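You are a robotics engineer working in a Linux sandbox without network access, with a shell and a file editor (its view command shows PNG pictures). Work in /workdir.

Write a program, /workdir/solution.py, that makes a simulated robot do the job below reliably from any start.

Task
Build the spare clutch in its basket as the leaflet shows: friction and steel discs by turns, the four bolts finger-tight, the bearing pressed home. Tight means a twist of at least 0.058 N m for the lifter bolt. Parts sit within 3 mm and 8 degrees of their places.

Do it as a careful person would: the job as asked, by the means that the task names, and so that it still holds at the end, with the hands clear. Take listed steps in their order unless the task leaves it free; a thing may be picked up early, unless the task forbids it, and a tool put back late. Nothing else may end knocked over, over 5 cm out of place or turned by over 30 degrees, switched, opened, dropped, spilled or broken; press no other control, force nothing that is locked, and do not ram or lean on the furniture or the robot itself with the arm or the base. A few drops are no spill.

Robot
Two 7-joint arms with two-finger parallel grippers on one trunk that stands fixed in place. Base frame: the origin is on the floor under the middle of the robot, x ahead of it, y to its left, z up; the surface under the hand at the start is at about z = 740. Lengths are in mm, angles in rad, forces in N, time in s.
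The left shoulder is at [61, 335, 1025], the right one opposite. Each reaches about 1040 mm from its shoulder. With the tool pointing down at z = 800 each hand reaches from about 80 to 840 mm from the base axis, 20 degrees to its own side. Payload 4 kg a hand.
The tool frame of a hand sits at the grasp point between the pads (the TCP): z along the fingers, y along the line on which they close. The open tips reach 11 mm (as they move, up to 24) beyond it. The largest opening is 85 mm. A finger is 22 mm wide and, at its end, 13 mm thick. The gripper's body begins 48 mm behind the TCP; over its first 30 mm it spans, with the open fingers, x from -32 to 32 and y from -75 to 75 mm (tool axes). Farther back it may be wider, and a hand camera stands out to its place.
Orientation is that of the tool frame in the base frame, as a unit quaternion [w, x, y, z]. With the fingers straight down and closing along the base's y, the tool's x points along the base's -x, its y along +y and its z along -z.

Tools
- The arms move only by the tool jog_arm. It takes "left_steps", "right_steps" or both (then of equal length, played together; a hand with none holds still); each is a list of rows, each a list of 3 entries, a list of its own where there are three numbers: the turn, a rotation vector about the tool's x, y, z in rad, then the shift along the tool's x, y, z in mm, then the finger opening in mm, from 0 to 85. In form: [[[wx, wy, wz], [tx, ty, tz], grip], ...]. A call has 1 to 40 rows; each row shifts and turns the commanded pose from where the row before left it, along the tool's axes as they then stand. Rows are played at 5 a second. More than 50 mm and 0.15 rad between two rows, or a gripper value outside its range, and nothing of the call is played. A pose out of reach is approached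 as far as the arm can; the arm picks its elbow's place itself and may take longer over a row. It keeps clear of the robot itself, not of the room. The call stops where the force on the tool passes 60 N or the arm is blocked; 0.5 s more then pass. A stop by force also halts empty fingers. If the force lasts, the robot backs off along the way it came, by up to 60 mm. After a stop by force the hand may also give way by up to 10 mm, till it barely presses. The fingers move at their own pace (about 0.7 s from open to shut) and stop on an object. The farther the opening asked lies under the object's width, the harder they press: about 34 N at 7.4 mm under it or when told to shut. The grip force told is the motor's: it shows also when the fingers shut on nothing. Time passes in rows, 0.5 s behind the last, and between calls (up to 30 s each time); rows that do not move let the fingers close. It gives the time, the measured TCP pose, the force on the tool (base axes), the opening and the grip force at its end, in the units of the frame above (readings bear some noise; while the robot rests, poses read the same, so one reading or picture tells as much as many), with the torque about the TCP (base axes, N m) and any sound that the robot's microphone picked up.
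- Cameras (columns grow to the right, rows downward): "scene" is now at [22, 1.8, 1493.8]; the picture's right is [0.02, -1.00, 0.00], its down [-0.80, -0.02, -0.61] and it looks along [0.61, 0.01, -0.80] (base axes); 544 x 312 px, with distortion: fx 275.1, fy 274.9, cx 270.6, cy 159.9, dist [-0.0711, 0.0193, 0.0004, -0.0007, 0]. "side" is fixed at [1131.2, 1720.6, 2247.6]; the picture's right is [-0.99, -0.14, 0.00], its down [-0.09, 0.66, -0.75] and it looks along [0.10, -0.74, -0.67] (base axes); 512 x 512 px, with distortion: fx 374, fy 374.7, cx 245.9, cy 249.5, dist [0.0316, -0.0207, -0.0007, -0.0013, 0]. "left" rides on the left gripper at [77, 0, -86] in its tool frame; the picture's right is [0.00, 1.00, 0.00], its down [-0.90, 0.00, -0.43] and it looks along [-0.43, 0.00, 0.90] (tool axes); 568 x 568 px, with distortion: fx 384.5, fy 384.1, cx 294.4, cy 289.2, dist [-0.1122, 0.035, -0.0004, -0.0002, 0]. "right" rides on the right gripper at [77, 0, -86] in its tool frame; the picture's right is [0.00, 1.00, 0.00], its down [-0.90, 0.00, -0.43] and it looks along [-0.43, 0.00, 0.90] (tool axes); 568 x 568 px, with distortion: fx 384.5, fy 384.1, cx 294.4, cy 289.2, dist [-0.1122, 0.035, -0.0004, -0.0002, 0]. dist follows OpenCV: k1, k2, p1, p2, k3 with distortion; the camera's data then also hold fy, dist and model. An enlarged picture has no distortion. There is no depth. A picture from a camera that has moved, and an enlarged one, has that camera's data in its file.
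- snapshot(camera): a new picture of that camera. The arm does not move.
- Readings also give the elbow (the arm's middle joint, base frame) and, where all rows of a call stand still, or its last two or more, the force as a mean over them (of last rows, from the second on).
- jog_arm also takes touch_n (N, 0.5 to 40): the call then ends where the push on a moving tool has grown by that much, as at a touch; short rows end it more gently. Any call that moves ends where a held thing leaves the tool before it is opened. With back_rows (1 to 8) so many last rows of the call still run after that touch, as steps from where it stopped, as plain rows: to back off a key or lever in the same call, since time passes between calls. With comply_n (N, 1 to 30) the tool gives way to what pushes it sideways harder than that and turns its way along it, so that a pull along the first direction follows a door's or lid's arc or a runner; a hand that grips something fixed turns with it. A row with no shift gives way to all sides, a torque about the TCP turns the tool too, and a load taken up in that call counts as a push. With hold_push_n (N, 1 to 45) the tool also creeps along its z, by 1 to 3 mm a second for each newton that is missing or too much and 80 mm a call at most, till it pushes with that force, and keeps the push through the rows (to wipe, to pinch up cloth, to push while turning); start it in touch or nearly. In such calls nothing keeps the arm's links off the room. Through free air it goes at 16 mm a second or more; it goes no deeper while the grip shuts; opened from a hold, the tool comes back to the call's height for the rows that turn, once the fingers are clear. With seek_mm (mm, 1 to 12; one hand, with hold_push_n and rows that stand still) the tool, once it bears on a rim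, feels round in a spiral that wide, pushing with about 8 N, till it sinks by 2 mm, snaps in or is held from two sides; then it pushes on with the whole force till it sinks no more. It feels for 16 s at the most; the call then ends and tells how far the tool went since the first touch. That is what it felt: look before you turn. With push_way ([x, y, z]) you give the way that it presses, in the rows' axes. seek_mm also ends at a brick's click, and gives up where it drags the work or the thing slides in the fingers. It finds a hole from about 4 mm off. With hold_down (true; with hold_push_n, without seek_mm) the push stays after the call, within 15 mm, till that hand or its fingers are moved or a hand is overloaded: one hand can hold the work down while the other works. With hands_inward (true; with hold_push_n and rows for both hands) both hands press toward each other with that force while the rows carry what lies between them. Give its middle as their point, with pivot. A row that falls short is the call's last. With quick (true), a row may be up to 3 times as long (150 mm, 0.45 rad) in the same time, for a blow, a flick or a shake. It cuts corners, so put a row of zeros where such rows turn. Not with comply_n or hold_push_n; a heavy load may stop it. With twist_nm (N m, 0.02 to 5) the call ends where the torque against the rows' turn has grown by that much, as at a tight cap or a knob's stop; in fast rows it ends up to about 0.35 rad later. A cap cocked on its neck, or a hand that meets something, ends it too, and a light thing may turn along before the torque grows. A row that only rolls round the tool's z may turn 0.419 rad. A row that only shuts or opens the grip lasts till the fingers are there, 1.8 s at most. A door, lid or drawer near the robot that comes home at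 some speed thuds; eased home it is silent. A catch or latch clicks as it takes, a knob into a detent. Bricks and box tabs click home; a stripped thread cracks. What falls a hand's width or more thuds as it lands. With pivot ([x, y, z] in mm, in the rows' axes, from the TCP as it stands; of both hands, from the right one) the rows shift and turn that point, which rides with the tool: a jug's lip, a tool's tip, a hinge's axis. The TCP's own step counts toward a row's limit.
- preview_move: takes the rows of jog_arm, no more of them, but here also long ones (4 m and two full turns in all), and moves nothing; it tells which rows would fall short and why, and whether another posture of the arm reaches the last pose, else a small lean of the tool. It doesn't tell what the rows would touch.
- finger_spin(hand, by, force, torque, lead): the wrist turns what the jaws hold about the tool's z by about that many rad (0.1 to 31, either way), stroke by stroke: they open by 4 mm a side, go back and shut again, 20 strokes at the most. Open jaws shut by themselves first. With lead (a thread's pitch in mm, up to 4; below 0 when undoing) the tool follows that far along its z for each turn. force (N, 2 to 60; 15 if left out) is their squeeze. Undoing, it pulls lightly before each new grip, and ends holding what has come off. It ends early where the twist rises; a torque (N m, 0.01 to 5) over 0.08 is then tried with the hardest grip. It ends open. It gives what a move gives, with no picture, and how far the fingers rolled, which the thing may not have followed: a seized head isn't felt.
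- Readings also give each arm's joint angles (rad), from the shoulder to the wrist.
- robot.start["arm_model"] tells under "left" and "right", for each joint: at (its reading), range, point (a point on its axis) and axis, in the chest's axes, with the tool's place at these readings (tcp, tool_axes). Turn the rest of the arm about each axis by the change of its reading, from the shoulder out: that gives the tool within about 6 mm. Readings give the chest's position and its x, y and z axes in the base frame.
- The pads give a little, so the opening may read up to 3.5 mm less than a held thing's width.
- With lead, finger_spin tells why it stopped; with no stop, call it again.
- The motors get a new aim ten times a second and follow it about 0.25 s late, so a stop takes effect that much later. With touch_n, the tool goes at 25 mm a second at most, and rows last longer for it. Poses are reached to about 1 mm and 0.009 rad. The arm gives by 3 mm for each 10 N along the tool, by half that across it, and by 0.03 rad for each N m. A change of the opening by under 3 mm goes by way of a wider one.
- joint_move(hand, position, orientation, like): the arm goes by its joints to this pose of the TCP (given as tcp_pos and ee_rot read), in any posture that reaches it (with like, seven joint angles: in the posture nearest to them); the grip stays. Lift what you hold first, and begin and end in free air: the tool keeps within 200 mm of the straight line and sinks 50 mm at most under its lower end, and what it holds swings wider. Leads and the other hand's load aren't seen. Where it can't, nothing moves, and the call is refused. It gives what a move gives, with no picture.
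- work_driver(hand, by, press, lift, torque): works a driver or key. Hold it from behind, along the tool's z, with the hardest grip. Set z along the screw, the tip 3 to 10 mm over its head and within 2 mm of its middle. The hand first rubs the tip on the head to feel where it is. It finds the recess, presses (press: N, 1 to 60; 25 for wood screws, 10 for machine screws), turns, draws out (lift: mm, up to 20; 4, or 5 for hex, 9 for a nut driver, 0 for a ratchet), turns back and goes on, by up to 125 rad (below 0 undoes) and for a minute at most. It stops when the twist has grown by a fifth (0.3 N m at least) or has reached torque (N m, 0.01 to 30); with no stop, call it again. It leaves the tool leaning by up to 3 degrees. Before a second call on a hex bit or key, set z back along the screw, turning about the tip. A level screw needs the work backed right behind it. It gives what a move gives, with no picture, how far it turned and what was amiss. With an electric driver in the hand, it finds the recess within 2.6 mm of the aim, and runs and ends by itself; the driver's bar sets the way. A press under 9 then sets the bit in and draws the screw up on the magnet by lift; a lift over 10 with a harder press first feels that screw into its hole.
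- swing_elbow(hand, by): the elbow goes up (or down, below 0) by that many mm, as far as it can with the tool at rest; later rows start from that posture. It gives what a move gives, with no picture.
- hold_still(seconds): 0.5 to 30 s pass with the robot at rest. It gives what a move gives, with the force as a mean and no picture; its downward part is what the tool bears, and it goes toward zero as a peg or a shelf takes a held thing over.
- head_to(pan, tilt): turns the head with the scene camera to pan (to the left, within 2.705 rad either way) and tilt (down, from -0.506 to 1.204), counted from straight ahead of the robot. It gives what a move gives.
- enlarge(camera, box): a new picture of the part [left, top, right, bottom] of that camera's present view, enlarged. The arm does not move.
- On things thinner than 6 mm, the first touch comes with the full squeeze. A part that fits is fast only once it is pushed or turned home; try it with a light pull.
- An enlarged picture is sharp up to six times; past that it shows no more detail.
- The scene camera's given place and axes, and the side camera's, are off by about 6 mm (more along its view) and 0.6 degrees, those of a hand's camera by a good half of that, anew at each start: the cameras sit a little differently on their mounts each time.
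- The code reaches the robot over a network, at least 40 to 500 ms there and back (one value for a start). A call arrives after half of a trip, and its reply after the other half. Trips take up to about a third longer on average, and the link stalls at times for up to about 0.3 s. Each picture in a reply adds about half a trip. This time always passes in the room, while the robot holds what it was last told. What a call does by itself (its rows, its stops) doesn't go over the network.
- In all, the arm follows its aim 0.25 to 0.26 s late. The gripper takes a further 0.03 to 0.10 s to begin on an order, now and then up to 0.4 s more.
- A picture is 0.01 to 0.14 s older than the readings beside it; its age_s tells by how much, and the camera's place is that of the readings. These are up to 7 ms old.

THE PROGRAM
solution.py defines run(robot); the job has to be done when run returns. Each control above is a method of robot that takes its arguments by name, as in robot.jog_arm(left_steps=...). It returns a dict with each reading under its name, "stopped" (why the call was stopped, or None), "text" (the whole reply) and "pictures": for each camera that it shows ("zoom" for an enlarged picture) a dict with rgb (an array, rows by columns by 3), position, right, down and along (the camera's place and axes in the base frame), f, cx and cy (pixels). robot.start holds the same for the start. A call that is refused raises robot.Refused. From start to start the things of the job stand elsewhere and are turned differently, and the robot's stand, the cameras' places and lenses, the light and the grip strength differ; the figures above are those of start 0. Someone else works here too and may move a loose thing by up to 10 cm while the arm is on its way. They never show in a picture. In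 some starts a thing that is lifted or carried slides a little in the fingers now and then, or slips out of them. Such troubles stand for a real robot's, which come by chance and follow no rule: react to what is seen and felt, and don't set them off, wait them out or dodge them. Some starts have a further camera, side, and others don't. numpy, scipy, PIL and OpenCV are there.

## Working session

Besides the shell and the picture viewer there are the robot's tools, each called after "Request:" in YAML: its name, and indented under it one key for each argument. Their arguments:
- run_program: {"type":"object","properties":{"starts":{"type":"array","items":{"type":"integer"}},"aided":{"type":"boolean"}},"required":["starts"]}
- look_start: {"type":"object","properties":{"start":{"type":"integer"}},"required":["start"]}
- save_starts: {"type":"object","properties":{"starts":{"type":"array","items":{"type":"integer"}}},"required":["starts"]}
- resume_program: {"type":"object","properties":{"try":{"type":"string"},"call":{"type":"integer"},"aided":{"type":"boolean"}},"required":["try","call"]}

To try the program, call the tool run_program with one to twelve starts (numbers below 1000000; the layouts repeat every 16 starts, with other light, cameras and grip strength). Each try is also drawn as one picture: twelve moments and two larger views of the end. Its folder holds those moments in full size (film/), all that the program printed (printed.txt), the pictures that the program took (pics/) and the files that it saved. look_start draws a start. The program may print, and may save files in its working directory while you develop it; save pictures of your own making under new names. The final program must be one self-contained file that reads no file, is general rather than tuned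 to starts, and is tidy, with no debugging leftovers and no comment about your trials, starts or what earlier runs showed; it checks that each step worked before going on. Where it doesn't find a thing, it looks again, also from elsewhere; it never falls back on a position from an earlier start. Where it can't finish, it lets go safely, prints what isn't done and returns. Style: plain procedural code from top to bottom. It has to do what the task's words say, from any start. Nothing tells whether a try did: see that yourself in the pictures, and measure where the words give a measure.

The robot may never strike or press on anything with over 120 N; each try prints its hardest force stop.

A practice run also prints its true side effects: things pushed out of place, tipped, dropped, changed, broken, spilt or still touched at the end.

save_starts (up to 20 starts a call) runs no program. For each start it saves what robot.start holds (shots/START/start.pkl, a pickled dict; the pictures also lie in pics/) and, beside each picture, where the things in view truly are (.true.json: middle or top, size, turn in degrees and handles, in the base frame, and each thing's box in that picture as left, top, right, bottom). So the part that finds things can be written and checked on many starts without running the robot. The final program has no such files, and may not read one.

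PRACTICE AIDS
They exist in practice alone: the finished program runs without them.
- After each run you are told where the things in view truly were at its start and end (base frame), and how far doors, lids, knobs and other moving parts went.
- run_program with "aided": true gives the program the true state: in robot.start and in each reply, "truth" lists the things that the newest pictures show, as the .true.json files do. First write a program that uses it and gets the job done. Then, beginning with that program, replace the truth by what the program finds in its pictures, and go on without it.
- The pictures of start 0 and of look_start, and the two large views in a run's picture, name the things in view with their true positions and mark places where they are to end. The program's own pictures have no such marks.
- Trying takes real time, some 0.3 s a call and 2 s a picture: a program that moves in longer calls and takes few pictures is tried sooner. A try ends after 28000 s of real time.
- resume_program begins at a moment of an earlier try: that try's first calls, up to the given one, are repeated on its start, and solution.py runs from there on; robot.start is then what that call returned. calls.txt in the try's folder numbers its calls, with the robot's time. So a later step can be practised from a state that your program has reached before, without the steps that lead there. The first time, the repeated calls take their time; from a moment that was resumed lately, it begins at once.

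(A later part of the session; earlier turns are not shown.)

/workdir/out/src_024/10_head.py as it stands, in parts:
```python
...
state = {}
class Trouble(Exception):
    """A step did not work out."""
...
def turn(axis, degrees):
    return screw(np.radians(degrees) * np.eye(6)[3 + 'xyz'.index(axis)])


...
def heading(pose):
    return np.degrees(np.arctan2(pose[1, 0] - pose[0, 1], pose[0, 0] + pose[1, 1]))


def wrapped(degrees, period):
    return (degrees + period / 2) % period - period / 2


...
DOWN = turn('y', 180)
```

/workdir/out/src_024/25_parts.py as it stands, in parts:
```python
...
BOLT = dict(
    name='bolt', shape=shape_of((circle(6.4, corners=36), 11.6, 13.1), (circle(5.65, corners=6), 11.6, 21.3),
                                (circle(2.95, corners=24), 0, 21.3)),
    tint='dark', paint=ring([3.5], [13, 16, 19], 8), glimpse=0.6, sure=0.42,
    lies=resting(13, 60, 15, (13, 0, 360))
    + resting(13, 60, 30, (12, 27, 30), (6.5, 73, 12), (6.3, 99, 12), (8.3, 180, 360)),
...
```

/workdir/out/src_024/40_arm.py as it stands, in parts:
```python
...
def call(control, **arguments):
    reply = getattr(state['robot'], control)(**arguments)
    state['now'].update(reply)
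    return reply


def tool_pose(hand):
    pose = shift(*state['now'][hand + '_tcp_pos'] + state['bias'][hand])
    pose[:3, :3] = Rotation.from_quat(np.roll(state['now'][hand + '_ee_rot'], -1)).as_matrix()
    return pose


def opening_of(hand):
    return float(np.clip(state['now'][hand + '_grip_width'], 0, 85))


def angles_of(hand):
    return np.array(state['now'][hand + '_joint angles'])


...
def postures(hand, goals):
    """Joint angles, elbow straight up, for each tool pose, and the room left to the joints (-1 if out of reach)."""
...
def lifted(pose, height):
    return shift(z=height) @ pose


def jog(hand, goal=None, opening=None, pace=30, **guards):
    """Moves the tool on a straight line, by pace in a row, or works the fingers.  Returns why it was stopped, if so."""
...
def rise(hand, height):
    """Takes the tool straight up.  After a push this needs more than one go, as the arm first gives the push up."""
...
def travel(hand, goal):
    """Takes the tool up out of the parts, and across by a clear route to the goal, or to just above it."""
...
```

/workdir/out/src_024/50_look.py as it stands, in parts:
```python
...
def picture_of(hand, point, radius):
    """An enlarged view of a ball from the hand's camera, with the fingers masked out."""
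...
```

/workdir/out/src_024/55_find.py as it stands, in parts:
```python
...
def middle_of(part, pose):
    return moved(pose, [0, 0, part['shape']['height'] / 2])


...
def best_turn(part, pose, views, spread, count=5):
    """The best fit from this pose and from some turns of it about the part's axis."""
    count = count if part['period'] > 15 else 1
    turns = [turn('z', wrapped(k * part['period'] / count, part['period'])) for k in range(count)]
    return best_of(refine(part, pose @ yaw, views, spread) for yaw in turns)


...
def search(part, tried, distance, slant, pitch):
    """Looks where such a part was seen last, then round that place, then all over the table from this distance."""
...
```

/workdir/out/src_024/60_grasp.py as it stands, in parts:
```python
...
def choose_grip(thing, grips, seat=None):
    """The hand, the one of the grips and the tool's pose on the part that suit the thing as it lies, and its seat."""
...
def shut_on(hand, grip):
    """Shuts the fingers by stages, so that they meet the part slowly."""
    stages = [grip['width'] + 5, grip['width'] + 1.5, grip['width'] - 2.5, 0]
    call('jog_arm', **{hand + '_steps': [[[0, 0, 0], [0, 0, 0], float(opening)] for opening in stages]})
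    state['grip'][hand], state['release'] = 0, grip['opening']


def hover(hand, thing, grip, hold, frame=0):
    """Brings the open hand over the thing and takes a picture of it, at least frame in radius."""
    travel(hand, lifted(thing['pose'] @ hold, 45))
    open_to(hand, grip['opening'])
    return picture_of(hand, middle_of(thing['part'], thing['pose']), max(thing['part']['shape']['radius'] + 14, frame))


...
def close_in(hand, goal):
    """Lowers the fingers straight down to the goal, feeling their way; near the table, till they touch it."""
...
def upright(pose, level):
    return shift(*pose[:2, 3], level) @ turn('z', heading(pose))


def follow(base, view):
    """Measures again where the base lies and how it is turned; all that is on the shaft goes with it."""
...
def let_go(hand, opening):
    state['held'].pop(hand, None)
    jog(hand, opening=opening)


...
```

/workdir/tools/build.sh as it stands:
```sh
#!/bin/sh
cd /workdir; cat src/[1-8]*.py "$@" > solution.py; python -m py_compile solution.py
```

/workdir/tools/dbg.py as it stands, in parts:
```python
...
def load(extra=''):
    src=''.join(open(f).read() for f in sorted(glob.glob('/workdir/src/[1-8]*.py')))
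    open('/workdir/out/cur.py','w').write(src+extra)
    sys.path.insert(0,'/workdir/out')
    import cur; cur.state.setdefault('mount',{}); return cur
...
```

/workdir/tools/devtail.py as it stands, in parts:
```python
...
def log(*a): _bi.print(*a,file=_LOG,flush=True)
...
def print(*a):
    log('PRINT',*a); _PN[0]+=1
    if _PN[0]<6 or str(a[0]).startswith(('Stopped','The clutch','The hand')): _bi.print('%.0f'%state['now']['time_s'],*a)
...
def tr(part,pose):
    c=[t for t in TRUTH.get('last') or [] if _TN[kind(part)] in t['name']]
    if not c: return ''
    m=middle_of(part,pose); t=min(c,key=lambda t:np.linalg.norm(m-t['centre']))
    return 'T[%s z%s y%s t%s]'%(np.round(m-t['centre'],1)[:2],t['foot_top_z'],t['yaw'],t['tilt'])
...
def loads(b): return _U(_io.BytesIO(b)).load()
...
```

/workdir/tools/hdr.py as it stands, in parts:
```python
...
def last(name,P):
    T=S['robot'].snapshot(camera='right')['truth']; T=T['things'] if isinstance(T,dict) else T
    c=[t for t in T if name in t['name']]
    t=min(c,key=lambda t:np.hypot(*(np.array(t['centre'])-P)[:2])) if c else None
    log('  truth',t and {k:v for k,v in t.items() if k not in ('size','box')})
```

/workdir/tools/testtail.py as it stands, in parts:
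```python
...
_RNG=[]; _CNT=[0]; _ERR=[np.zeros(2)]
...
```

```bash
cd /workdir; cat > out/ty.py <<'E'
import sys,glob,re; sys.path.insert(0,'/workdir/tools'); import dbg, numpy as np
m=dbg.load()
for run in sys.argv[1:]:
    L=open(run+'/log.txt').read().split('\n'); k=''; seq=[]; spins=[]
    for l in L:
        if l.startswith('== call'): k=l.split()[5]
        if k in('tighten','press_home'):
            if 'finger_spin' in l and 'EXTRA' not in l: spins.append(('T' if 'torque asked' in l else 'S' if 'slip' in l else 'O' if 'STOP' in l else '')+re.search(r'rolled (\S+)',l)[1])
            if ' pic v' in l: seq.append((k,l.split()[-1],spins)); spins=[]
    print('==',run); last={}
    for k,v,sp in seq:
        T=dbg.loads(m,run+'/'+v+'.pkl')['truth']; lif=[t for t in T if 'lifter plate' in t['name']]
        if not lif: continue
        lif=lif[0]; B={}
        for t in T:
            if 'bolt' in t['name'] and t['centre'][2]<824: B[(t['centre'][0]>lif['centre'][0],t['centre'][1]>lif['centre'][1])]=t['yaw']-lif['yaw']
        ch=['%d%d:%+.0f'%(*q,m.wrapped(B[q]-last[q],360)) for q in B if q in last and abs(m.wrapped(B[q]-last[q],360))>1.5]
        if sp or ch: print('  ',k[:2],v,'L%.0f'%lif['yaw'],sp[-1:] ,*ch,end=';')
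        last.update(B)
    print()
print([t for t in T if 'bolt' in t['name']][0])
E
python out/ty.py runs/024_*
```

```text
== runs/024_start112
   ti v107 L-92 ['T1.641/3'];   ti v109 L-92 ['T3.997/5'];   ti v111 L-91 ['T6.51/5'];   ti v113 L-91 ['T4.625/5'];   ti v115 L-92 ['T0.035/2'];   ti v117 L-91 ['T1.239/3'] 00:-77;   ti v119 L-91 ['T0.489/2'] 01:-40;   ti v121 L-91 ['T0.489/2'] 10:-34;   ti v123 L-92 ['T0.035/2'];   ti v125 L-91 ['T0.297/2'] 00:-20;   ti v127 L-91 ['T0.035/2'] 01:-6;   ti v129 L-91 ['T0.035/2'] 10:-10;   pr v140 L-91 [] 01:+14;
== runs/024_start113
   ti v111 L179 ['T2.653/3'];   ti v113 L179 ['T1.658/4'];   ti v115 L179 ['T5.166/4'];   ti v117 L179 ['T14.137/7'];   ti v119 L179 ['T0.367/2'] 11:-40;   ti v121 L179 ['T0.035/2'] 00:-15;   ti v123 L178 ['T0.035/2'] 01:-12;   ti v125 L179 ['T0.192/2'] 10:-26;   pr v134 L178 [] 11:-8;   pr v136 L178 [] 01:+14;
== runs/024_start114
   ti v111 L90 ['T3.368/4'];   ti v113 L89 ['S4.608/4'];   ti v115 L89 ['T3.368/4'];   ti v117 L89 ['T14.486/7'];   ti v119 L89 ['T0.035/2'];   ti v121 L90 ['T1.1/3'] 00:-69;   ti v123 L90 ['T0.035/2'] 01:-17;   ti v125 L89 ['T0.489/2'] 10:-29;   ti v127 L89 ['T0.035/2'];   ti v129 L89 ['T0.297/2'] 00:-24;   ti v131 L90 ['T0.035/2'] 01:-19;   ti v133 L89 ['T0.035/2'] 10:-14;
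== runs/024_start115
   ti v116 L-92 ['T0.314/2'];   ti v118 L-92 ['T5.149/5'];   ti v120 L-92 ['T3.822/4'];   ti v122 L-93 ['S4.154/5'];   ti v124 L-93 ['T0.209/2'] 11:-10;   ti v126 L-92 ['T1.169/3'] 00:-87;   ti v128 L-92 ['T0.506/2'] 01:-27;   ti v130 L-93 ['T0.035/2'] 10:-20;   ti v132 L-93 ['T0.035/2'];   ti v134 L-92 ['T0.035/2'] 00:-7;   ti v136 L-92 ['T0.035/2'] 01:-10;   ti v138 L-92 ['T0.035/2'] 10:-8;
== runs/024_start116
   ti v112 L-1 ['T2.653/3'];   ti v114 L-1 ['S11.345/6'];   ti v116 L-1 ['T6.615/5'];   ti v118 L-1 ['S5.585/4'];   ti v120 L-2 ['T0.017/2'];   ti v122 L-1 ['T1.239/3'] 00:-85;   ti v124 L-1 ['T0.035/2'] 01:-10;   ti v126 L-2 ['T1.815/4'] 10:-64;   ti v128 L-2 ['T0.035/2'];   ti v130 L-1 ['T0.209/2'] 00:-30;   ti v132 L-2 ['T0.035/2'] 01:-18;   ti v134 L-2 ['T0.035/2'] 10:-6;   pr v145 L-2 [] 01:+10;
== runs/024_start117
   ti v107 L-180 ['T1.745/4'];   ti v109 L-179 ['S3.264/4'];   ti v111 L-179 ['T5.777/4'];   ti v113 L-179 ['T6.51/5'];   ti v115 L180 ['T0.035/2'];   ti v117 L-179 ['T1.257/3'] 00:-86;   ti v119 L-179 ['T0.017/2'] 01:-20;   ti v121 L-179 ['T0.297/2'] 10:-25;   ti v123 L180 ['T0.035/2'];   ti v125 L-180 ['T0.035/2'] 00:-22;   ti v127 L-179 ['T0.035/2'] 01:-10;   ti v129 L-180 ['T0.035/2'] 10:-11;   pr v140 L-179 [] 01:+11;
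== runs/024_start118
   ti v126 L-90 ['T3.368/4'];   ti v128 L-91 ['S3.892/4'] 11:+2;   ti v130 L-90 ['T15.045/7'];   ti v132 L-90 ['T3.368/4'];   ti v134 L-91 ['T0.035/2'];   ti v136 L-91 ['T1.222/3'] 00:-97;   ti v138 L-90 ['T0.297/2'] 01:-22;   ti v140 L-91 ['T0.314/2'] 10:-23;   ti v142 L-91 ['T2.862/5'];   ti v144 L-91 ['T0.035/2'] 00:-19;   ti v146 L-91 ['T0.035/2'] 01:-10;   ti v148 L-91 ['T0.297/2'] 10:-26;   ti v150 L-92 ['T0.035/2'];   ti v152 L-91 ['T0.035/2'] 00:-9;   ti v154 L-90 ['T0.035/2'] 01:-9;   ti v156 L-92 ['T0.035/2'] 10:-7;   pr v167 L-90 [] 01:+13;
== runs/024_start119
   ti v131 L-1 ['T1.239/3'];   ti v133 L-1 ['S9.547/6'];   ti v135 L-1 ['T3.822/4'];   ti v137 L-1 ['T3.7/4'];   ti v139 L-1 ['T0.733/2'] 11:-63;   ti v141 L-2 ['T0.663/2'] 00:-40;   ti v143 L-2 ['T0.192/2'] 01:-32;   ti v145 L-1 ['T0.489/2'] 10:-34;   ti v147 L-2 ['T0.035/2'] 11:-16;   ti v149 L-1 ['T0.209/2'] 00:-28;   ti v151 L-1 ['T0.035/2'] 01:-7;   ti v153 L-2 ['T0.314/2'] 10:-19;
== runs/024_start120
   ti v111 L-1 ['T2.653/3'];   ti v113 L0 ['T3.368/4'];   ti v115 L-1 ['T5.376/5'] 00:-3;   ti v117 L0 ['T0.035/2'];   ti v119 L-1 ['T0.035/2'];   ti v121 L-1 ['T1.239/3'] 00:-83;   ti v123 L0 ['T0.035/2'] 01:-11;   ti v125 L0 ['T0.035/2'] 10:-6;   ti v127 L-2 ['T0.035/2'];   ti v129 L-2 ['T0.035/2'];   ti v131 L-1 ['T0.035/2'] 01:-6;   ti v133 L0 ['T0.035/2'] 10:-8;   pr v144 L0 [] 01:+9;
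== runs/024_start121
   ti v113 L-90 ['T3.368/4'];   ti v115 L-89 ['T0.314/2'];   ti v117 L-89 ['T6.964/5'];   ti v119 L-89 ['T5.079/5'];   ti v121 L-90 ['T0.035/2'];   ti v123 L-89 ['T0.192/2'] 00:-30;   ti v125 L-89 ['T0.035/2'] 01:-7;   ti v127 L-89 ['T0.192/2'] 10:-14;
== runs/024_start122
   ti v116 L-178 ['T4.416/7'];   ti v118 L-177 ['T5.306/7'];   ti v120 L-176 ['T4.259/4'];   ti v122 L-177 ['T13.701/7'];   ti v124 L-178 ['T0.035/2'];   ti v126 L-176 ['T0.035/2'] 00:-15;   ti v128 L-176 ['T0.035/2'] 01:-9;   ti v130 L-176 ['T0.035/2'] 10:-11;
== runs/024_start123
   ti v134 L-90 ['T3.979/4'];   ti v136 L-90 ['S2.478/3'];   ti v138 L-90 ['S3.718/4'];   ti v140 L-91 ['S10.891/6'];   ti v142 L-91 ['T0.035/2'];   ti v144 L-89 ['T1.065/3'] 00:-76;   ti v146 L-90 ['T0.035/2'] 01:-18;   ti v148 L-90 ['T0.838/2'] 10:-47;   ti v150 L-91 ['T0.035/2'];   ti v152 L-90 ['T0.192/2'] 00:-14;   ti v154 L-90 ['T0.035/2'] 01:-14;   ti v156 L-90 ['T0.314/2'] 10:-23;
{'name': 'lifter bolt', 'centre': [504.0, 90.0, 822.0], 'size': [13.0, 13.0, 21.0], 'yaw': 45.0, 'tilt': 0, 'foot_top_z': [812.0, 833.0]}
```

```bash
cd /workdir; ls tools; cat tools/res*.* 2>/dev/null; grep "^== call" runs/024_start122/log.txt | tail -14; tail -5 runs/024_start122/calls.txt | cut -c1-200; sed -n '/^== call 4[0-9][0-9] t.* tighten/,$p' runs/024_start122/log.txt | grep -v "likeness" | tail -75 | head -42 | cut -c1-200
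```

```text
base.py
bolttail.py
build.sh
collect.py
dbg.py
devtail.py
droptail.py
ed.py
fake.py
geo.py
hdr.py
kin.py
layouts.py
lg.sh
mont.py
replay.py
resume.sh
sv.py
testtail.py
tile.py
#!/bin/sh
# usage: resume.sh runs/NNN/ckXXXX.pkl
cd /workdir; python -c "
import sys,zlib,base64
print('RESUME=%r'%base64.b64encode(zlib.compress(open(sys.argv[1],'rb').read())).decode())" $1 > out/resume_tail.py
tools/build.sh tools/devtail.py out/resume_tail.py
== call 379 t797 cpu143 true_up 
== call 379 t797 cpu143 install BOLT
== call 426 t924 cpu174 tighten 
== call 439 t1119 cpu175 tighten 
== call 453 t1317 cpu176 tighten 
== call 467 t1507 cpu177 tighten 
== call 479 t1656 cpu178 tighten 
== call 491 t1679 cpu179 tighten 
== call 502 t1700 cpu180 tighten 
== call 513 t1723 cpu180 tighten 
== call 525 t1746 cpu181 true_up 
== call 525 t1746 cpu181 true_up 
== call 525 t1746 cpu181 install BEARING
== call 546 t1784 cpu186 press_home 
555 1796.7 s jog_arm
556 1797.9 s jog_arm
557 1799.5 s joint_move
558 1799.5 s enlarge
559 1803.0 s joint_move
  choose_grip -> right w10 c0.0 (355.3 52.6 850.4 h164 l0.0)
    517 1728 jm r (355.3 52.0 880.2 h164 l0.3) w24.3/0 F[1 1 0] e[-0.  -0.6 -0.2]   
    518 1729 jm r (355.4 52.1 880.7 h164 l0.3) w24.3/0 F[0 0 0] e[ 0.1 -0.5  0.3]   
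    519 1731 jog r (353.5 51.9 855.2 h164 l0.2) w24.3/0 F[ 0  0 -1]   
    520 1732 jog r (354.3 53.3 850.4 h164 l0.3) w24.3/0 F[0 0 0]   
    521 1733 jm r (355.3 52.4 850.3 h164 l0.3) w24.3/0 F[1 0 0] e[-0.  -0.2 -0.1]   
    522 1744 finger_spin r (355.0 52.2 850.4 h154 l0.3) w15.5/0 F[0 0 1] STOP the twist at the wrist rose to the torque asked for  rolled 0.035/2 M[0.02, 0.0, 0.01]
    EXTRA {'left_mean force': [-0.01, -0.06, -0.01], 'right_mean force': [-0.16, 0.05, -0.07], 'fingers rolled': 0.035, 'strokes': 2} the twist at the wrist rose to the torque asked for
    523 1745 jog r (355.0 52.2 850.4 h154 l0.3) w19.5/0 F[ 0 -1  0]   
    524 1746 jog r (354.8 51.4 901.7 h154 l0.3) w19.5/0 F[0 0 0]   
    525 pic v130
  refine -> LIFTER (334.7 70.3 815.2 h3.7 l0.0) from (335.0 70.4 815.3 h3.7 l0.0) 0.75 T[[-0.3  0.3] z[815.0, 824.0] y-176.0 t0]
  best_turn -> BOLT (354.8 52.3 813.2 h-24.9 l0.0) 0.73 T[[-0.2  0.3] z[812.0, 833.0] y94.0 t0]
DISPLACE
== call 525 t1746 cpu181 true_up 
== call 525 t1746 cpu181 true_up 
TRUED (334.7 70.3 815.3 h3.7 l0.0) T[[-0.3  0.3] z[815.0, 824.0] y-176.0 t0]
== call 525 t1746 cpu181 install BEARING
    526 1750 jm r (411.8 -216.7 909.1 h105 l0.3) w19.5/0 F[0 1 0] e[-0.7 -0.4  0.3]   
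    527 pic v131
  notice -> BEA(418.7 -237.6 740.5 h0.0 l0.0)1.10 | 1 hints 
    528 1759 jm r (418.7 -245.0 874.5 h-90 l9.9) w19.5/0 F[0 0 0] e[0.  0.2 0.3]   
    529 pic v132
  closer -> BEARING (418.6 -237.5 740.3 h0.5 l0.0) 0.71 T[[0.6 0.5] z[740.0, 748.0] y-67.0 t0]
  find -> BEARING (418.6 -237.5 740.3 h0.5 l0.0) T[[0.6 0.5] z[740.0, 748.0] y-67.0 t0]
  choose_grip -> right w27 c0.0 (418.6 -237.5 766.3 h-105 l0.0)
    530 1762 jm r (418.7 -237.4 819.1 h-105 l0.0) w19.5/0 F[0 0 0] e[ 0.1  0.1 -0.2]   
    531 1763 jog r (418.5 -237.3 818.9 h-105 l0.2) w41.8/0 F[0 0 0]   
    532 pic v133
  best_turn -> BEARING (418.7 -237.8 740.5 h1.0 l0.0) 0.71 T[[0.7 0.2] z[740.0, 748.0] y-67.0 t0]
  choose_grip -> right w27 c0.0 (418.7 -237.8 766.5 h-104 l0.0)
    533 1765 jm r (418.6 -237.3 819.0 h-104 l0.0) w41.8/0 F[0 0 0] e[-0.1  0.4 -0.3]   
    534 1768 jog r (419.2 -238.6 772.9 h-104 l0.0) w41.8/0 F[-1  0  1]   
    535 1770 jog r (418.0 -237.7 767.0 h-104 l0.1) w41.3/0 F[-1  0 -1]   
    536 1771 jog r (418.0 -237.4 767.9 h-104 l0.1) w27.6/42 F[1 0 0]   
  pick -> right
    537 1773 jog r (418.1 -238.1 827.3 h-104 l0.0) w27.6/42 F[ 0  0 -1]   
    538 1774 jm r (419.1 -238.0 851.8 h-104 l0.1) w27.6/41 F[-1  0  0] e[ 0.4 -0.3  0.3]   
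    539 1777 jm r (334.4 70.5 875.7 h-86 l0.1) w27.6/42 F[ 0 -1  0] e[-0.3  0.  -0. ]   
    540 pic v134
  check_hold (334.4 70.3 848.3 h-86.2 l0.1)
  check_hold -> (335.1 70.3 847.6 h-86.1 l0.5) [-0.1  0.7  0.6 -0.1  0.4 -0. ]0.80 T[[0.1 0.3] z[848.0, 856.0] y-49.0 t0]
```

```bash
cd /workdir; grep "^== call" runs/024_start112/log.txt | grep tighten; cat > tools/twisttail.py <<'E'

# ================= twist experiment
def _mz(hand,n=8):
    return np.mean([call('hold_still',seconds=0.5)[hand+'_moment'][2] for _ in range(n)])
def _truth(hand,bolt):
    T=call('enlarge',camera=hand,box=[150,150,450,450]); T=TRUTH['last']
    l=[t for t in T if 'lifter plate' in t['name']]; b=[t for t in T if 'bolt' in t['name'] and np.hypot(*(t['centre'][:2]-bolt['pose'][:2,3]))<6]
    return 'b%s L%s'%(b[0]['yaw'] if b else '?',l[0]['yaw'] if l else '?')
def _probe(bolt,lifter,plan):
    hand,grip,hold=choose_grip(bolt,BOLT['grips'][:1]); v=hover(hand,bolt,grip,hold,55); follow(lifter,v)
    pose,_=best_turn(BOLT,bolt['pose'],[v],(0.5,0.5,0.5,0.01,0.01,0.2)); bolt['pose']=upright(pose,bolt['pose'][2,3])
    hand,grip,hold=choose_grip(bolt,BOLT['grips'][:1]); travel(hand,lifted(bolt['pose']@hold,30)); close_in(hand,bolt['pose']@hold)
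    log('TW zero %.3f'%_mz(hand),tr(BOLT,bolt['pose']),_truth(hand,bolt)); shut_on(hand,grip); log('TW shut %.3f'%_mz(hand),_truth(hand,bolt),state['now'][hand+'_grasp_force'])
    for way,count in plan:
        high=0
        for step in range(count):
            jog(hand,state['aim'][hand]@turn('z',way)); mz=_mz(hand)
            log('TW   h%.1f M%.3f w%.1f F%s'%(heading(tool_pose(hand)@DOWN),mz,opening_of(hand),np.round(state['now'][hand+'_force'],0)),_truth(hand,bolt) if step%2 or step==count-1 or mz>0.13 else '')
            high+=mz>0.13
            if way>0 and high>1: break
    let_go(hand,20); rise(hand,50); picture_of(hand,middle_of(BOLT,bolt['pose']),55); log('TW end',tr(BOLT,bolt['pose']))
_tighten=tighten; _TC=[0]
def tighten(bolt,lifter):
    _TC[0]+=1
    if _TC[0]<=4: return _tighten(bolt,lifter)
    B=[t for t in state['built'] if t['part'] is BOLT]
    for n,plan in ((2,((5,22),(-5,6),(5,8))),(1,((5,16),(-5,5),(5,8))),(3,((5,16),)),(0,((3,8),(-3,7),(3,10))),(2,((3,14),)),(1,((3,14),))):
        log('TW BOLT',n); _probe(B[n],lifter,plan)
    raise Trouble('experiment over')
E
ls runs/024_start112/ck04*; grep -n "finger_spin" runs/024_start112/calls.txt | tail -14
```

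```text
== call 405 t841 cpu137 tighten 
== call 418 t1004 cpu138 tighten 
== call 431 t1190 cpu139 tighten 
== call 445 t1380 cpu140 tighten 
== call 458 t1567 cpu141 tighten 
== call 469 t1589 cpu142 tighten 
== call 480 t1624 cpu143 tighten 
== call 491 t1649 cpu144 tighten 
== call 502 t1673 cpu144 tighten 
== call 514 t1698 cpu145 tighten 
== call 525 t1721 cpu146 tighten 
== call 536 t1744 cpu147 tighten 
runs/024_start112/ck0405.pkl
runs/024_start112/ck0418.pkl
runs/024_start112/ck0431.pkl
runs/024_start112/ck0445.pkl
runs/024_start112/ck0458.pkl
runs/024_start112/ck0469.pkl
runs/024_start112/ck0480.pkl
runs/024_start112/ck0491.pkl
440:440 1259.5 s finger_spin
441:441 1330.4 s finger_spin
442:442 1377.3 s finger_spin
453:453 1448.8 s finger_spin
454:454 1518.0 s finger_spin
455:455 1564.7 s finger_spin
466:466 1586.7 s finger_spin
477:477 1621.2 s finger_spin
488:488 1646.3 s finger_spin
499:499 1670.7 s finger_spin
511:511 1694.9 s finger_spin
522:522 1718.2 s finger_spin
533:533 1740.5 s finger_spin
545:545 1764.8 s finger_spin
```

```bash
cd /workdir; echo "_RNG[:]=[np.random.default_rng(0),0]" >> tools/twisttail.py; tools/resume.sh runs/024_start112/ck0458.pkl; tools/build.sh tools/devtail.py tools/testtail.py tools/twisttail.py out/resume_tail.py
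```

```text
(no output)
```

Request:
resume_program:
  try: "024_start112"
  call: 458
  aided: true

```text
start 112: the program ran to its end; ended at 2333 s after 862 calls; force stops 0; side effects: none; picture: runs/025_start112/film.png
truly, at the start (base frame, mm): four-post plate middle [485.0, -167.0, 760.0], turned -17.0 degrees; friction disc middle [685.0, 340.0, 753.0], turned -68.0 degrees; plain steel disc middle [509.0, 388.0, 749.0], turned -80.0 degrees; friction disc middle [685.0, 195.0, 753.0], turned -62.0 degrees; plain steel disc middle [506.0, 178.0, 753.0], turned -91.0 degrees; friction disc middle [685.0, 50.0, 753.0], turned -56.0 degrees; clutch centre middle [643.0, -123.0, 752.0], turned 21.0 degrees; lifter plate middle [786.0, -278.0, 744.0], turned -130.0 degrees; clutch spring middle [492.0, -268.0, 756.0], turned -57.0 degrees; clutch spring middle [682.0, -256.0, 756.0], turned 116.0 degrees; clutch spring middle [434.0, -307.0, 756.0], turned 55.0 degrees; clutch spring middle [707.0, -407.0, 756.0], turned 109.0 degrees; lifter bolt middle [424.0, -397.0, 751.0], turned 94.0 degrees; lifter bolt middle [506.0, -428.0, 751.0], turned 153.0 degrees; lifter bolt middle [640.0, -391.0, 751.0], turned 147.0 degrees; lifter bolt middle [582.0, -275.0, 751.0], turned 125.0 degrees
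truly, at the end (base frame, mm): four-post plate middle [534.0, 20.0, 798.0], turned -3.0 degrees; friction disc middle [535.0, 20.0, 793.0], turned -91.0 degrees; plain steel disc middle [535.0, 21.0, 791.0], turned -170.0 degrees; friction disc middle [535.0, 20.0, 788.0], turned -45.0 degrees; plain steel disc middle [535.0, 21.0, 786.0], turned -76.0 degrees; friction disc middle [535.0, 20.0, 784.0], turned -46.0 degrees; clutch centre middle [535.0, 20.0, 796.0], turned -3.0 degrees; lifter plate middle [534.0, 20.0, 819.0], turned -93.0 degrees; clutch spring middle [554.0, 38.0, 804.0], turned -27.0 degrees; clutch spring middle [517.0, 40.0, 804.0], turned 112.0 degrees; clutch spring middle [515.0, 2.0, 804.0], turned 160.0 degrees; clutch spring middle [553.0, 0.0, 804.0], turned 117.0 degrees; lifter bolt middle [552.0, 0.0, 822.0], turned 179.0 degrees; lifter bolt middle [543.0, -12.0, 798.0], turned 6.0 degrees; lifter bolt middle [517.0, 40.0, 822.0], turned 151.0 degrees; lifter bolt middle [555.0, 38.0, 822.0], turned -67.0 degrees
2326 Stopped: there is no clear way for the right arm. Not done: bolts tight, bearing pressed home.
```

```bash
cd /workdir; grep "^TW\|PRINT\|TROUBLE\|STOP\|HEARD" runs/025_start112/log.txt | cut -c1-200
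```

```text
TW BOLT 2
TW zero -0.004 T[[ -1.7 -39. ] z[812.0, 833.0] y-117.0 t0] b? L-91.0
TW shut 0.018 b? L-91.0 32.4
TW   h158.0 M-0.011 w0.0 F[-0. -0.  0.] 
TW   h153.0 M-0.004 w0.0 F[-0.  1. -0.] b? L-91.0
TW   h148.1 M0.005 w0.0 F[-0.  0.  0.] 
TW   h142.7 M0.008 w0.0 F[-0.  0.  1.] b? L-91.0
TW   h138.2 M0.002 w0.0 F[-0.  0.  0.] 
TW   h132.8 M-0.004 w0.0 F[-1.  0.  0.] b? L-91.0
TW   h128.0 M-0.009 w0.0 F[-0. -1. -0.] 
TW   h123.1 M-0.003 w0.0 F[ 0. -1. -1.] b? L-91.0
TW   h117.9 M-0.001 w0.0 F[-0.  1. -0.] 
TW   h113.0 M-0.007 w0.0 F[-0.  0.  0.] b? L-91.0
TW   h108.0 M-0.011 w0.0 F[ 0.  0. -0.] 
TW   h103.1 M0.000 w0.0 F[-0.  0. -0.] b? L-91.0
TW   h98.0 M0.000 w0.0 F[-1.  0.  0.] 
TW   h93.0 M0.004 w0.0 F[-0.  0.  0.] b? L-91.0
TW   h88.1 M0.000 w0.0 F[-1.  0. -0.] 
TW   h83.1 M-0.006 w0.0 F[-0.  0. -0.] b? L-91.0
TW   h77.8 M-0.013 w0.0 F[-0. -0.  1.] 
TW   h72.9 M0.007 w0.0 F[-1. -0. -1.] b? L-91.0
TW   h68.2 M-0.015 w0.0 F[ 1. -0. -0.] 
TW   h63.1 M0.001 w0.0 F[-0.  0.  0.] b? L-91.0
TW   h57.8 M0.003 w0.0 F[-0. -0. -0.] 
TW   h52.9 M0.003 w0.0 F[-0.  0. -1.] b? L-91.0
TW   h57.9 M0.014 w0.0 F[-0.  0. -0.] 
TW   h62.8 M-0.004 w0.0 F[ 1. -0. -0.] b? L-91.0
TW   h68.0 M0.006 w0.0 F[0. 0. 2.] 
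TW   h72.8 M0.004 w0.0 F[ 0.  1. -0.] b? L-91.0
TW   h77.9 M-0.016 w0.0 F[-1. -0.  0.] 
TW   h82.8 M0.009 w0.0 F[-0.  0. -0.] b? L-91.0
TW   h77.9 M-0.001 w0.0 F[ 0.  0. -0.] 
TW   h73.0 M0.010 w0.0 F[-0.  0.  0.] b? L-91.0
TW   h68.1 M-0.004 w0.0 F[ 0. -1.  0.] 
TW   h63.1 M0.006 w0.0 F[-0.  0.  0.] b? L-91.0
TW   h57.8 M-0.001 w0.0 F[ 0.  0. -0.] 
TW   h52.9 M0.001 w0.0 F[-0. -0.  0.] b? L-91.0
TW   h47.8 M0.006 w0.0 F[-0. -1. -0.] 
TW   h43.1 M-0.015 w0.0 F[-1.  0. -0.] b? L-91.0
TW end T[[ -1.7 -39. ] z[812.0, 833.0] y-117.0 t0]
TW BOLT 1
TW zero -0.011 T[[-0.7 -0.7] z[812.0, 833.0] y-117.0 t0] b-117.0 L-91.0
TW shut 0.018 b-117.0 L-91.0 39.5
TW   h117.2 M0.050 w9.9 F[0. 2. 0.] 
TW   h112.2 M0.050 w9.9 F[1. 0. 0.] b-127.0 L-91.0
TW   h107.0 M0.048 w9.9 F[ 2.  0. -0.] 
TW   h102.1 M0.057 w9.9 F[ 3.  2. -0.] b-137.0 L-91.0
TW   h97.2 M0.068 w9.9 F[ 1.  2. -0.] 
TW   h91.9 M0.061 w9.9 F[0. 1. 1.] b-146.0 L-91.0
TW   h87.2 M0.056 w9.9 F[1. 0. 1.] 
TW   h82.1 M0.064 w9.9 F[ 0.  0. -0.] b-156.0 L-91.0
TW   h77.2 M0.061 w9.9 F[ 0. -0.  1.] 
TW   h72.5 M0.061 w9.9 F[-0.  3. -0.] b-165.0 L-91.0
TW   h67.3 M0.071 w9.9 F[ 1.  1. -0.] 
TW   h62.4 M0.081 w10.4 F[4. 1. 1.] b-175.0 L-91.0
TW   h57.4 M0.068 w10.4 F[-1.  0.  0.] 
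TW   h52.3 M0.074 w10.4 F[2. 1. 0.] b176.0 L-92.0
TW   h47.3 M0.070 w10.4 F[ 0.  1. -1.] 
TW   h42.3 M0.092 w10.4 F[-0.  2. -0.] b166.0 L-92.0
TW   h47.0 M-0.019 w9.9 F[-1. -1.  0.] 
TW   h52.0 M-0.020 w9.9 F[ 0.  3. -0.] b170.0 L-91.0
TW   h57.1 M-0.020 w9.9 F[-1.  0.  3.] 
TW   h61.8 M-0.023 w9.9 F[ 0. -3.  1.] b-180.0 L-91.0
TW   h66.9 M-0.011 w9.9 F[-1. -2.  0.] b-175.0 L-91.0
TW   h62.3 M0.071 w9.9 F[ 2. -1. -0.] 
TW   h57.2 M0.075 w10.6 F[ 2. -1.  0.] b-180.0 L-92.0
TW   h52.2 M0.071 w10.6 F[ 2.  0. -0.] 
TW   h47.3 M0.069 w10.6 F[ 3. -1. -0.] b171.0 L-92.0
TW   h42.5 M0.069 w10.6 F[ 3. -1. -0.] 
TW   h37.2 M0.086 w10.6 F[ 3. -0.  0.] b161.0 L-92.0
TW   h32.3 M0.107 w10.6 F[ 4. -0.  1.] 
TW   h27.1 M0.094 w10.6 F[-0.  0.  0.] b152.0 L-92.0
TW end T[[-0.7 -0.7] z[811.0, 833.0] y152.0 t0]
TW BOLT 3
TW zero -0.005 T[[-0.9 -0.5] z[812.0, 833.0] y-119.0 t0] b-119.0 L-92.0
TW shut 0.024 b-119.0 L-92.0 39.6
TW   h54.4 M0.038 w10.1 F[ 0. -0.  1.] 
TW   h49.5 M0.036 w10.1 F[2. 0. 0.] b-129.0 L-92.0
TW   h44.5 M0.041 w10.1 F[ 2.  0. -0.] 
TW   h39.7 M0.039 w10.1 F[4. 0. 0.] b-139.0 L-93.0
TW   h34.7 M0.038 w10.1 F[ 3. -0.  0.] 
TW   h29.7 M0.051 w10.1 F[-0.  1. -2.] b-149.0 L-93.0
TW   h24.5 M0.040 w10.1 F[ 3.  0. -0.] 
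TW   h19.5 M0.051 w10.1 F[-0.  0. -1.] b-159.0 L-93.0
TW   h14.6 M0.035 w10.1 F[ 1.  2. -2.] 
TW   h9.4 M0.050 w10.1 F[ 1.  3. -0.] b-169.0 L-93.0
TW   h4.7 M0.049 w10.1 F[ 1.  1. -1.] 
TW   h-0.3 M0.054 w10.1 F[0. 1. 0.] b-178.0 L-93.0
TW   h-3.4 M0.046 w10.1 F[3. 2. 0.] 
TW   h-3.4 M0.048 w10.1 F[ 6.  1. -1.] b179.0 L-94.0
TW   h-3.2 M0.036 w10.1 F[ 8. -1. -0.] 
TW   h-3.2 M0.059 w10.1 F[12. -2.  0.] b179.0 L-94.0
TW end T[[ 0.1 -0.5] z[811.0, 833.0] y179.0 t0]
TW BOLT 0
  TROUBLE in travel there is no clear way for the right arm
PRINT Stopped: there is no clear way for the right arm. Not done: bolts tight, bearing pressed home.
```

```bash
cd /workdir; cat > out/ty2.py <<'E'
import sys,glob,re; sys.path.insert(0,'/workdir/tools'); import dbg, numpy as np
m=dbg.load()
for run in sys.argv[1:]:
    L=open(run+'/log.txt').read().split('\n'); k=''; seq=[]
    for l in L:
        if l.startswith('== call'): k=l.split()[5]
        if k in('tighten',) and ' pic v' in l: seq.append(l.split()[-1])
    H={}
    for v in seq:
        T=dbg.loads(m,run+'/'+v+'.pkl')['truth']; lif=[t for t in T if 'lifter plate' in t['name']]
        if not lif: continue
        lif=lif[0]
        for t in T:
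            if 'bolt' in t['name'] and t['centre'][2]>815:
                H.setdefault((int(t['centre'][0]>lif['centre'][0]),int(t['centre'][1]>lif['centre'][1])),[]).append((t['centre'][2],t['yaw']-lif['yaw']))
    print(run[-8:],end=' ')
    for q in ((1,1),(0,0),(0,1),(1,0)):
        h=H.get(q)
        if not h: continue
        y0=[y for z,y in h if z>825]
        if not y0: continue
        out=[]
        for z,y in h:
            d=(y0[-1]-y)%360
            if z<825 and (not out or abs(d-out[-1])>2): out.append(int(d))
        print('| %d%d'%q,'%-22s'%' '.join(map(str,out)),end='')
    print()
E
python out/ty2.py runs/024_* runs/022_*
```

```text
start112 | 11 237                   | 00 265 342 2             | 01 319 358 4             | 10 295 328 337           
start113 | 11 218 257               | 00 229 244               | 01 250 262               | 10 201 226               
start114 | 11 286                   | 00 287 356 20            | 01 333 350 8             | 10 286 315 329           
start115 | 11 231 240               | 00 274 1 8               | 01 316 342 352           | 10 316 336 344           
start116 | 11 263                   | 00 230 315 345           | 01 320 330 348           | 10 283 347 353           
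start117 | 11 257                   | 00 275 1 23              | 01 323 343 353           | 10 316 340 352           
start118 | 11 260                   | 00 250 347 7 15          | 01 292 313 323 333       | 10 304 328 354 1         
start119 | 11 188 249 266           | 00 166 204 232           | 01 236 267 275           | 10 207 240 259           
start120 | 11 253                   | 00 284 287 10            | 01 350 1 6               | 10 334 340 348           
start121 | 11 247                   | 00 302 332               | 01 333 341               | 10 320 333               
start122 | 11 225                   | 00 337 351               | 01 325 334               | 10 289 301               
start123 | 11 237                   | 00 251 326 339           | 01 302 320 333           | 10 240 288 311           
_start52 | 11 237 232 261           | 00 183 179 216           | 01 251 265               | 10 224 251               
_start53 | 11 228 247               | 00 271 11                | 01 317 338 347           | 10 26 30 33              
_start54 
_start55 | 11 274                   | 00 329 343               | 01 352 3                 | 10 331 353               
_start56 | 11 231                   | 00 271 331 349           | 01 310 330 337           | 10 259 296 307           
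_start57 | 11 192 226               | 00 225 228 293 313       | 01 286 311 334           | 10 276 307 324           
_start58 | 11 256                   | 00 290 349 12            | 01 330 338 6             | 10 287 322 330           
_start59 | 11 255                   | 00 324 356 19            | 01 333 8 16              | 10 292 341 348           
_start60 | 11 240                   | 00 257 346 359           | 01 304 327 352           | 10 249 305 314           
_start61 | 11 207 243               | 00 282 8                 | 01 321 348 353           | 10 327 342 5             
_start62 
_start63 | 11 288                   | 00 292 352 12            | 01 340 5 20              | 10 283 309 323           
```

```bash
cd /workdir; cat > tools/twisttail.py <<'E'

# ================= twist experiment
def _mz(hand,n=6):
    return np.mean([call('hold_still',seconds=0.5)[hand+'_moment'][2] for _ in range(n)])
def _truth(hand,bolt):
    T=call('enlarge',camera=hand,box=[150,150,450,450]); T=TRUTH['last']
    l=[t for t in T if 'lifter plate' in t['name']]; b=[t for t in T if 'bolt' in t['name'] and np.hypot(*(t['centre'][:2]-bolt['pose'][:2,3]))<6]
    return 'b%s L%s'%(b[0]['yaw'] if b else '?',l[0]['yaw'] if l else '?')
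def _at(bolt,lifter):
    hand,grip,hold=choose_grip(bolt,BOLT['grips'][:1]); v=hover(hand,bolt,grip,hold,55); follow(lifter,v)
    pose,_=best_turn(BOLT,bolt['pose'],[v],(0.5,0.5,0.5,0.01,0.01,0.2)); bolt['pose']=upright(pose,bolt['pose'][2,3])
    hand,grip,hold=choose_grip(bolt,BOLT['grips'][:1]); tool=bolt['pose']@hold
    tools=[tool@turn('z',60*k) for k in range(6)]; q,room=postures(hand,tools); tool=tools[np.argmin(np.abs(q[:,6]))]
    travel(hand,lifted(tool,30)); close_in(hand,tool); log('TW at',tr(BOLT,bolt['pose']),'q7 %.1f'%angles_of(hand)[6]); return hand,grip
def _steps(hand,bolt,way,count):
    for step in range(count):
        jog(hand,state['aim'][hand]@turn('z',way)); mz=_mz(hand)
        log('TW   h%.1f M%.3f w%.1f F%s'%(heading(tool_pose(hand)@DOWN),mz,opening_of(hand),np.round(state['now'][hand+'_force'],0)),_truth(hand,bolt) if step==count-1 else '')
def _off(hand): let_go(hand,20); rise(hand,50)
def _probe(bolt,lifter):
    hand,grip=_at(bolt,lifter); shut_on(hand,grip); _steps(hand,bolt,3,4); return hand
def _spin(bolt,lifter,torque):
    hand,grip=_at(bolt,lifter); r=call('finger_spin',hand=hand,by=6,lead=1.0,torque=torque); log('TW spin',torque,r['stopped'],r['fingers rolled'],r['strokes'],_truth(hand,bolt))
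    state['aim'][hand],state['grip'][hand]=tool_pose(hand),opening_of(hand); _off(hand)
def _guarded(hand,bolt,step,rows,twist):
    h=heading(tool_pose(hand)@DOWN); r=call('jog_arm',**{hand+'_steps':[[[0,0,step],[0,0,0],0]]*rows},twist_nm=twist); state['aim'][hand]=tool_pose(hand)
    log('TW guarded',step,rows,twist,r['stopped'],'turned %.1f'%wrapped(h-heading(tool_pose(hand)@DOWN),360),'M%.3f'%_mz(hand),_truth(hand,bolt))
_tighten=tighten; _TC=[0]
def tighten(bolt,lifter):
    _TC[0]+=1
    if _TC[0]<=4: return _tighten(bolt,lifter)
    B=[t for t in state['built'] if t['part'] is BOLT]
    log('TW BOLT 3'); _off(_probe(B[3],lifter))
    log('TW BOLT 1'); _spin(B[1],lifter,0.12); _off(_probe(B[1],lifter))
    log('TW BOLT 1'); _spin(B[1],lifter,0.3); _off(_probe(B[1],lifter))
    log('TW BOLT 3'); hand,grip=_at(B[3],lifter); shut_on(hand,grip); _guarded(hand,B[3],0.04,40,0.1); _steps(hand,B[3],3,2); _off(hand)
    log('TW BOLT 0'); _off(_probe(B[0],lifter))
    log('TW BOLT 1'); _off(_probe(B[1],lifter))
    raise Trouble('experiment over')
_RNG[:]=[np.random.default_rng(0),0]
E
tools/build.sh tools/devtail.py tools/testtail.py tools/twisttail.py out/resume_tail.py
```

```text
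(no output)
```

Request:
resume_program:
  try: "024_start112"
  call: 458
  aided: true

```text
start 112: the program ran to its end; ended at 1760 s after 255 calls; force stops 0; side effects: none; picture: runs/026_start112/film.png
truly, at the start (base frame, mm): four-post plate middle [485.0, -167.0, 760.0], turned -17.0 degrees; friction disc middle [685.0, 340.0, 753.0], turned -68.0 degrees; plain steel disc middle [509.0, 388.0, 749.0], turned -80.0 degrees; friction disc middle [685.0, 195.0, 753.0], turned -62.0 degrees; plain steel disc middle [506.0, 178.0, 753.0], turned -91.0 degrees; friction disc middle [685.0, 50.0, 753.0], turned -56.0 degrees; clutch centre middle [643.0, -123.0, 752.0], turned 21.0 degrees; lifter plate middle [786.0, -278.0, 744.0], turned -130.0 degrees; clutch spring middle [492.0, -268.0, 756.0], turned -57.0 degrees; clutch spring middle [682.0, -256.0, 756.0], turned 116.0 degrees; clutch spring middle [434.0, -307.0, 756.0], turned 55.0 degrees; clutch spring middle [707.0, -407.0, 756.0], turned 109.0 degrees; lifter bolt middle [424.0, -397.0, 751.0], turned 94.0 degrees; lifter bolt middle [506.0, -428.0, 751.0], turned 153.0 degrees; lifter bolt middle [640.0, -391.0, 751.0], turned 147.0 degrees; lifter bolt middle [582.0, -275.0, 751.0], turned 125.0 degrees
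truly, at the end (base frame, mm): four-post plate middle [535.0, 20.0, 798.0], turned -3.0 degrees; friction disc middle [535.0, 20.0, 793.0], turned -91.0 degrees; friction disc middle [535.0, 20.0, 789.0], turned -46.0 degrees; plain steel disc middle [535.0, 20.0, 786.0], turned -76.0 degrees; friction disc middle [535.0, 20.0, 784.0], turned -46.0 degrees; clutch centre middle [535.0, 20.0, 796.0], turned -2.0 degrees; lifter plate middle [534.0, 20.0, 819.0], turned -93.0 degrees; clutch spring middle [554.0, 39.0, 804.0], turned -27.0 degrees; clutch spring middle [517.0, 40.0, 804.0], turned 112.0 degrees; clutch spring middle [515.0, 2.0, 804.0], turned 161.0 degrees; clutch spring middle [554.0, 1.0, 804.0], turned 117.0 degrees; lifter bolt middle [553.0, 0.0, 822.0], turned -142.0 degrees; lifter bolt middle [517.0, 40.0, 822.0], turned 132.0 degrees; lifter bolt middle [555.0, 39.0, 822.0], turned -68.0 degrees; orange ball bearing middle [692.0, -335.0, 744.0], turned 106.0 degrees
1757 Stopped: experiment over. Not done: bolts tight, bearing pressed home.
```

```bash
cd /workdir; grep "^TW\|PRINT\|TROUBLE\|HEARD\|Error" runs/026_start112/log.txt | cut -c1-230
```

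```text
TW BOLT 3
TW at T[[-0.8 -0.6] z[812.0, 833.0] y-118.0 t0] q7 -0.5
TW   h-177.9 M0.015 w10.0 F[ 1. -0.  1.] 
TW   h179.0 M0.025 w10.0 F[ 0. -1.  3.] 
TW   h175.9 M0.028 w10.0 F[-1. -1.  4.] 
TW   h172.8 M0.027 w10.0 F[-1. -0.  2.] b-127.0 L-91.0
TW BOLT 1
TW at T[[-0.3 -0.8] z[812.0, 833.0] y-117.0 t0] q7 0.4
TW spin 0.12 the twist at the wrist rose to the torque asked for 0.017 2 b-125.0 L-91.0
TW at T[[-0.5 -0.8] z[812.0, 833.0] y-125.0 t0] q7 0.2
TW   h-130.2 M0.043 w9.8 F[ 0. -1.  4.] 
TW   h-133.3 M0.058 w9.8 F[ 3. -0. -0.] 
TW   h-136.2 M0.043 w9.8 F[ 1.  0. -1.] 
TW   h-139.1 M0.043 w9.8 F[ 3. -1.  2.] b-137.0 L-91.0
TW BOLT 1
TW at T[[-0.5 -0.5] z[812.0, 833.0] y-137.0 t0] q7 -0.0
TW spin 0.3 the twist at the wrist rose to the torque asked for 3.316 6 b139.0 L-92.0
TW at T[[-0.8 -0.8] z[811.0, 833.0] y139.0 t0] q7 -0.4
TW   h-163.9 M0.098 w10.6 F[-0. -0.  0.] 
TW   h-166.9 M0.093 w10.6 F[1. 2. 0.] 
TW   h-169.8 M0.110 w10.6 F[-0. -0. -0.] 
TW   h-172.9 M0.105 w10.9 F[1. 0. 0.] b136.0 L-92.0
TW BOLT 3
TW at T[[-0.  -0.6] z[812.0, 833.0] y-128.0 t0] q7 0.3
TW guarded 0.04 40 0.1 stopped in row 5 (right hand): the torque grew by the amount asked; the commanded pose is now the measured one turned 8.4 M-0.017 b-135.0 L-92.0
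TW   h-138.2 M0.025 w9.8 F[0. 1. 0.] 
TW   h-141.0 M0.043 w9.8 F[-0. -0. -0.] b-141.0 L-92.0
TW BOLT 0
TW at T[[-0.7 -0.5] z[812.0, 833.0] y-66.0 t0] q7 0.2
TW   h-132.1 M0.210 w10.2 F[-0. -0.  0.] 
TW   h-135.0 M0.225 w10.8 F[ 0. -3.  0.] 
TW   h-138.3 M0.190 w10.8 F[-0. -1.  0.] 
TW   h-141.5 M0.183 w11.3 F[ 2.  1. -0.] b-68.0 L-92.0
TW BOLT 1
TW at T[[ 0.1 -0.1] z[811.0, 833.0] y136.0 t0] q7 -0.5
TW   h-172.1 M0.115 w10.5 F[0. 1. 0.] 
TW   h-175.1 M0.110 w10.7 F[-1. -0.  0.] 
TW   h-177.9 M0.202 w10.7 F[ 0. -1.  0.] 
TW   h178.9 M0.167 w11.1 F[ 1. -2.  1.] b132.0 L-93.0
PRINT Stopped: experiment over. Not done: bolts tight, bearing pressed home.
```

```bash
cd /workdir; grep -h "slip, at about" runs/02[24]_*/log.txt | grep EXTRA | sed 's/.*} //' | sort | uniq -c | sort -k1nr | head -20; python - <<'E'
s=open('/workdir/tools/twisttail.py').read()
a=s.index("    log('TW BOLT 3'); _off(_probe(B[3]"); b=s.index("    raise Trouble('experiment over')")
s=s[:a]+'''    hand,grip=_at(B[1],lifter); shut_on(hand,grip); rows=[]
    for k in range(6):
        jog(hand,state['aim'][hand]@turn('z',7)); t0=state['now']['time_s']; r=[(0,state['now'][hand+'_moment'][2])]
        for j in range(6): q=call('hold_still',seconds=0.5 if j<4 else 2); r.append((q['time_s']-t0,q[hand+'_moment'][2]))
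        rows.append(r); log('TW step',np.array(r)[:,1])
    log('TW times',np.mean(rows,0)[:,0],'mean',(1000*np.mean(rows,0)[:,1]).round(),_truth(hand,B[1]))
    for k in range(3): _guarded(hand,B[1],0.01,25,0.11)
    _off(hand)
    for n in (3,1,3,0):
        log('TW BOLT',n); _spin(B[n],lifter,0.3)
    log('TW BOLT 3'); _off(_probe(B[3],lifter))
'''+s[b:]
open('/workdir/tools/twisttail.py','w').write(s)
E
tools/build.sh tools/devtail.py tools/testtail.py tools/twisttail.py out/resume_tail.py
```

```text
      8 it turns too hard, or the strokes slip, at about 0.11 N m
      6 it turns too hard, or the strokes slip, at about 0.10 N m
      3 it turns too hard, or the strokes slip, at about 0.08 N m
      3 it turns too hard, or the strokes slip, at about 0.12 N m
      2 it turns too hard, or the strokes slip, at about 0.07 N m
      2 it turns too hard, or the strokes slip, at about 0.09 N m
```

Request:
resume_program:
  try: "024_start112"
  call: 458
  aided: true

```text
start 112: the program ran to its end; ended at 1773 s after 164 calls; force stops 0; side effects: none; picture: runs/027_start112/film.png
truly, at the start (base frame, mm): four-post plate middle [485.0, -167.0, 760.0], turned -17.0 degrees; friction disc middle [685.0, 340.0, 753.0], turned -68.0 degrees; plain steel disc middle [509.0, 388.0, 749.0], turned -80.0 degrees; friction disc middle [685.0, 195.0, 753.0], turned -62.0 degrees; plain steel disc middle [506.0, 178.0, 753.0], turned -91.0 degrees; friction disc middle [685.0, 50.0, 753.0], turned -56.0 degrees; clutch centre middle [643.0, -123.0, 752.0], turned 21.0 degrees; lifter plate middle [786.0, -278.0, 744.0], turned -130.0 degrees; clutch spring middle [492.0, -268.0, 756.0], turned -57.0 degrees; clutch spring middle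 [682.0, -256.0, 756.0], turned 116.0 degrees; clutch spring middle [434.0, -307.0, 756.0], turned 55.0 degrees; clutch spring middle [707.0, -407.0, 756.0], turned 109.0 degrees; lifter bolt middle [424.0, -397.0, 751.0], turned 94.0 degrees; lifter bolt middle [506.0, -428.0, 751.0], turned 153.0 degrees; lifter bolt middle [640.0, -391.0, 751.0], turned 147.0 degrees; lifter bolt middle [582.0, -275.0, 751.0], turned 125.0 degrees
truly, at the end (base frame, mm): four-post plate middle [535.0, 20.0, 798.0], turned -3.0 degrees; friction disc middle [535.0, 20.0, 793.0], turned -91.0 degrees; plain steel disc middle [535.0, 21.0, 791.0], turned -170.0 degrees; friction disc middle [535.0, 20.0, 788.0], turned -46.0 degrees; friction disc middle [535.0, 20.0, 784.0], turned -46.0 degrees; clutch centre middle [535.0, 20.0, 796.0], turned -2.0 degrees; lifter plate middle [535.0, 21.0, 819.0], turned -93.0 degrees; clutch spring middle [555.0, 39.0, 804.0], turned -27.0 degrees; clutch spring middle [517.0, 41.0, 804.0], turned 112.0 degrees; clutch spring middle [516.0, 2.0, 804.0], turned 161.0 degrees; clutch spring middle [554.0, 1.0, 804.0], turned 117.0 degrees; lifter bolt middle [553.0, 0.0, 822.0], turned 128.0 degrees; lifter bolt middle [543.0, -12.0, 798.0], turned 7.0 degrees; lifter bolt middle [517.0, 40.0, 822.0], turned 137.0 degrees; lifter bolt middle [555.0, 39.0, 822.0], turned -60.0 degrees; orange ball bearing middle [692.0, -335.0, 744.0], turned 106.0 degrees
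1769 Stopped: experiment over. Not done: bolts tight, bearing pressed home.
```

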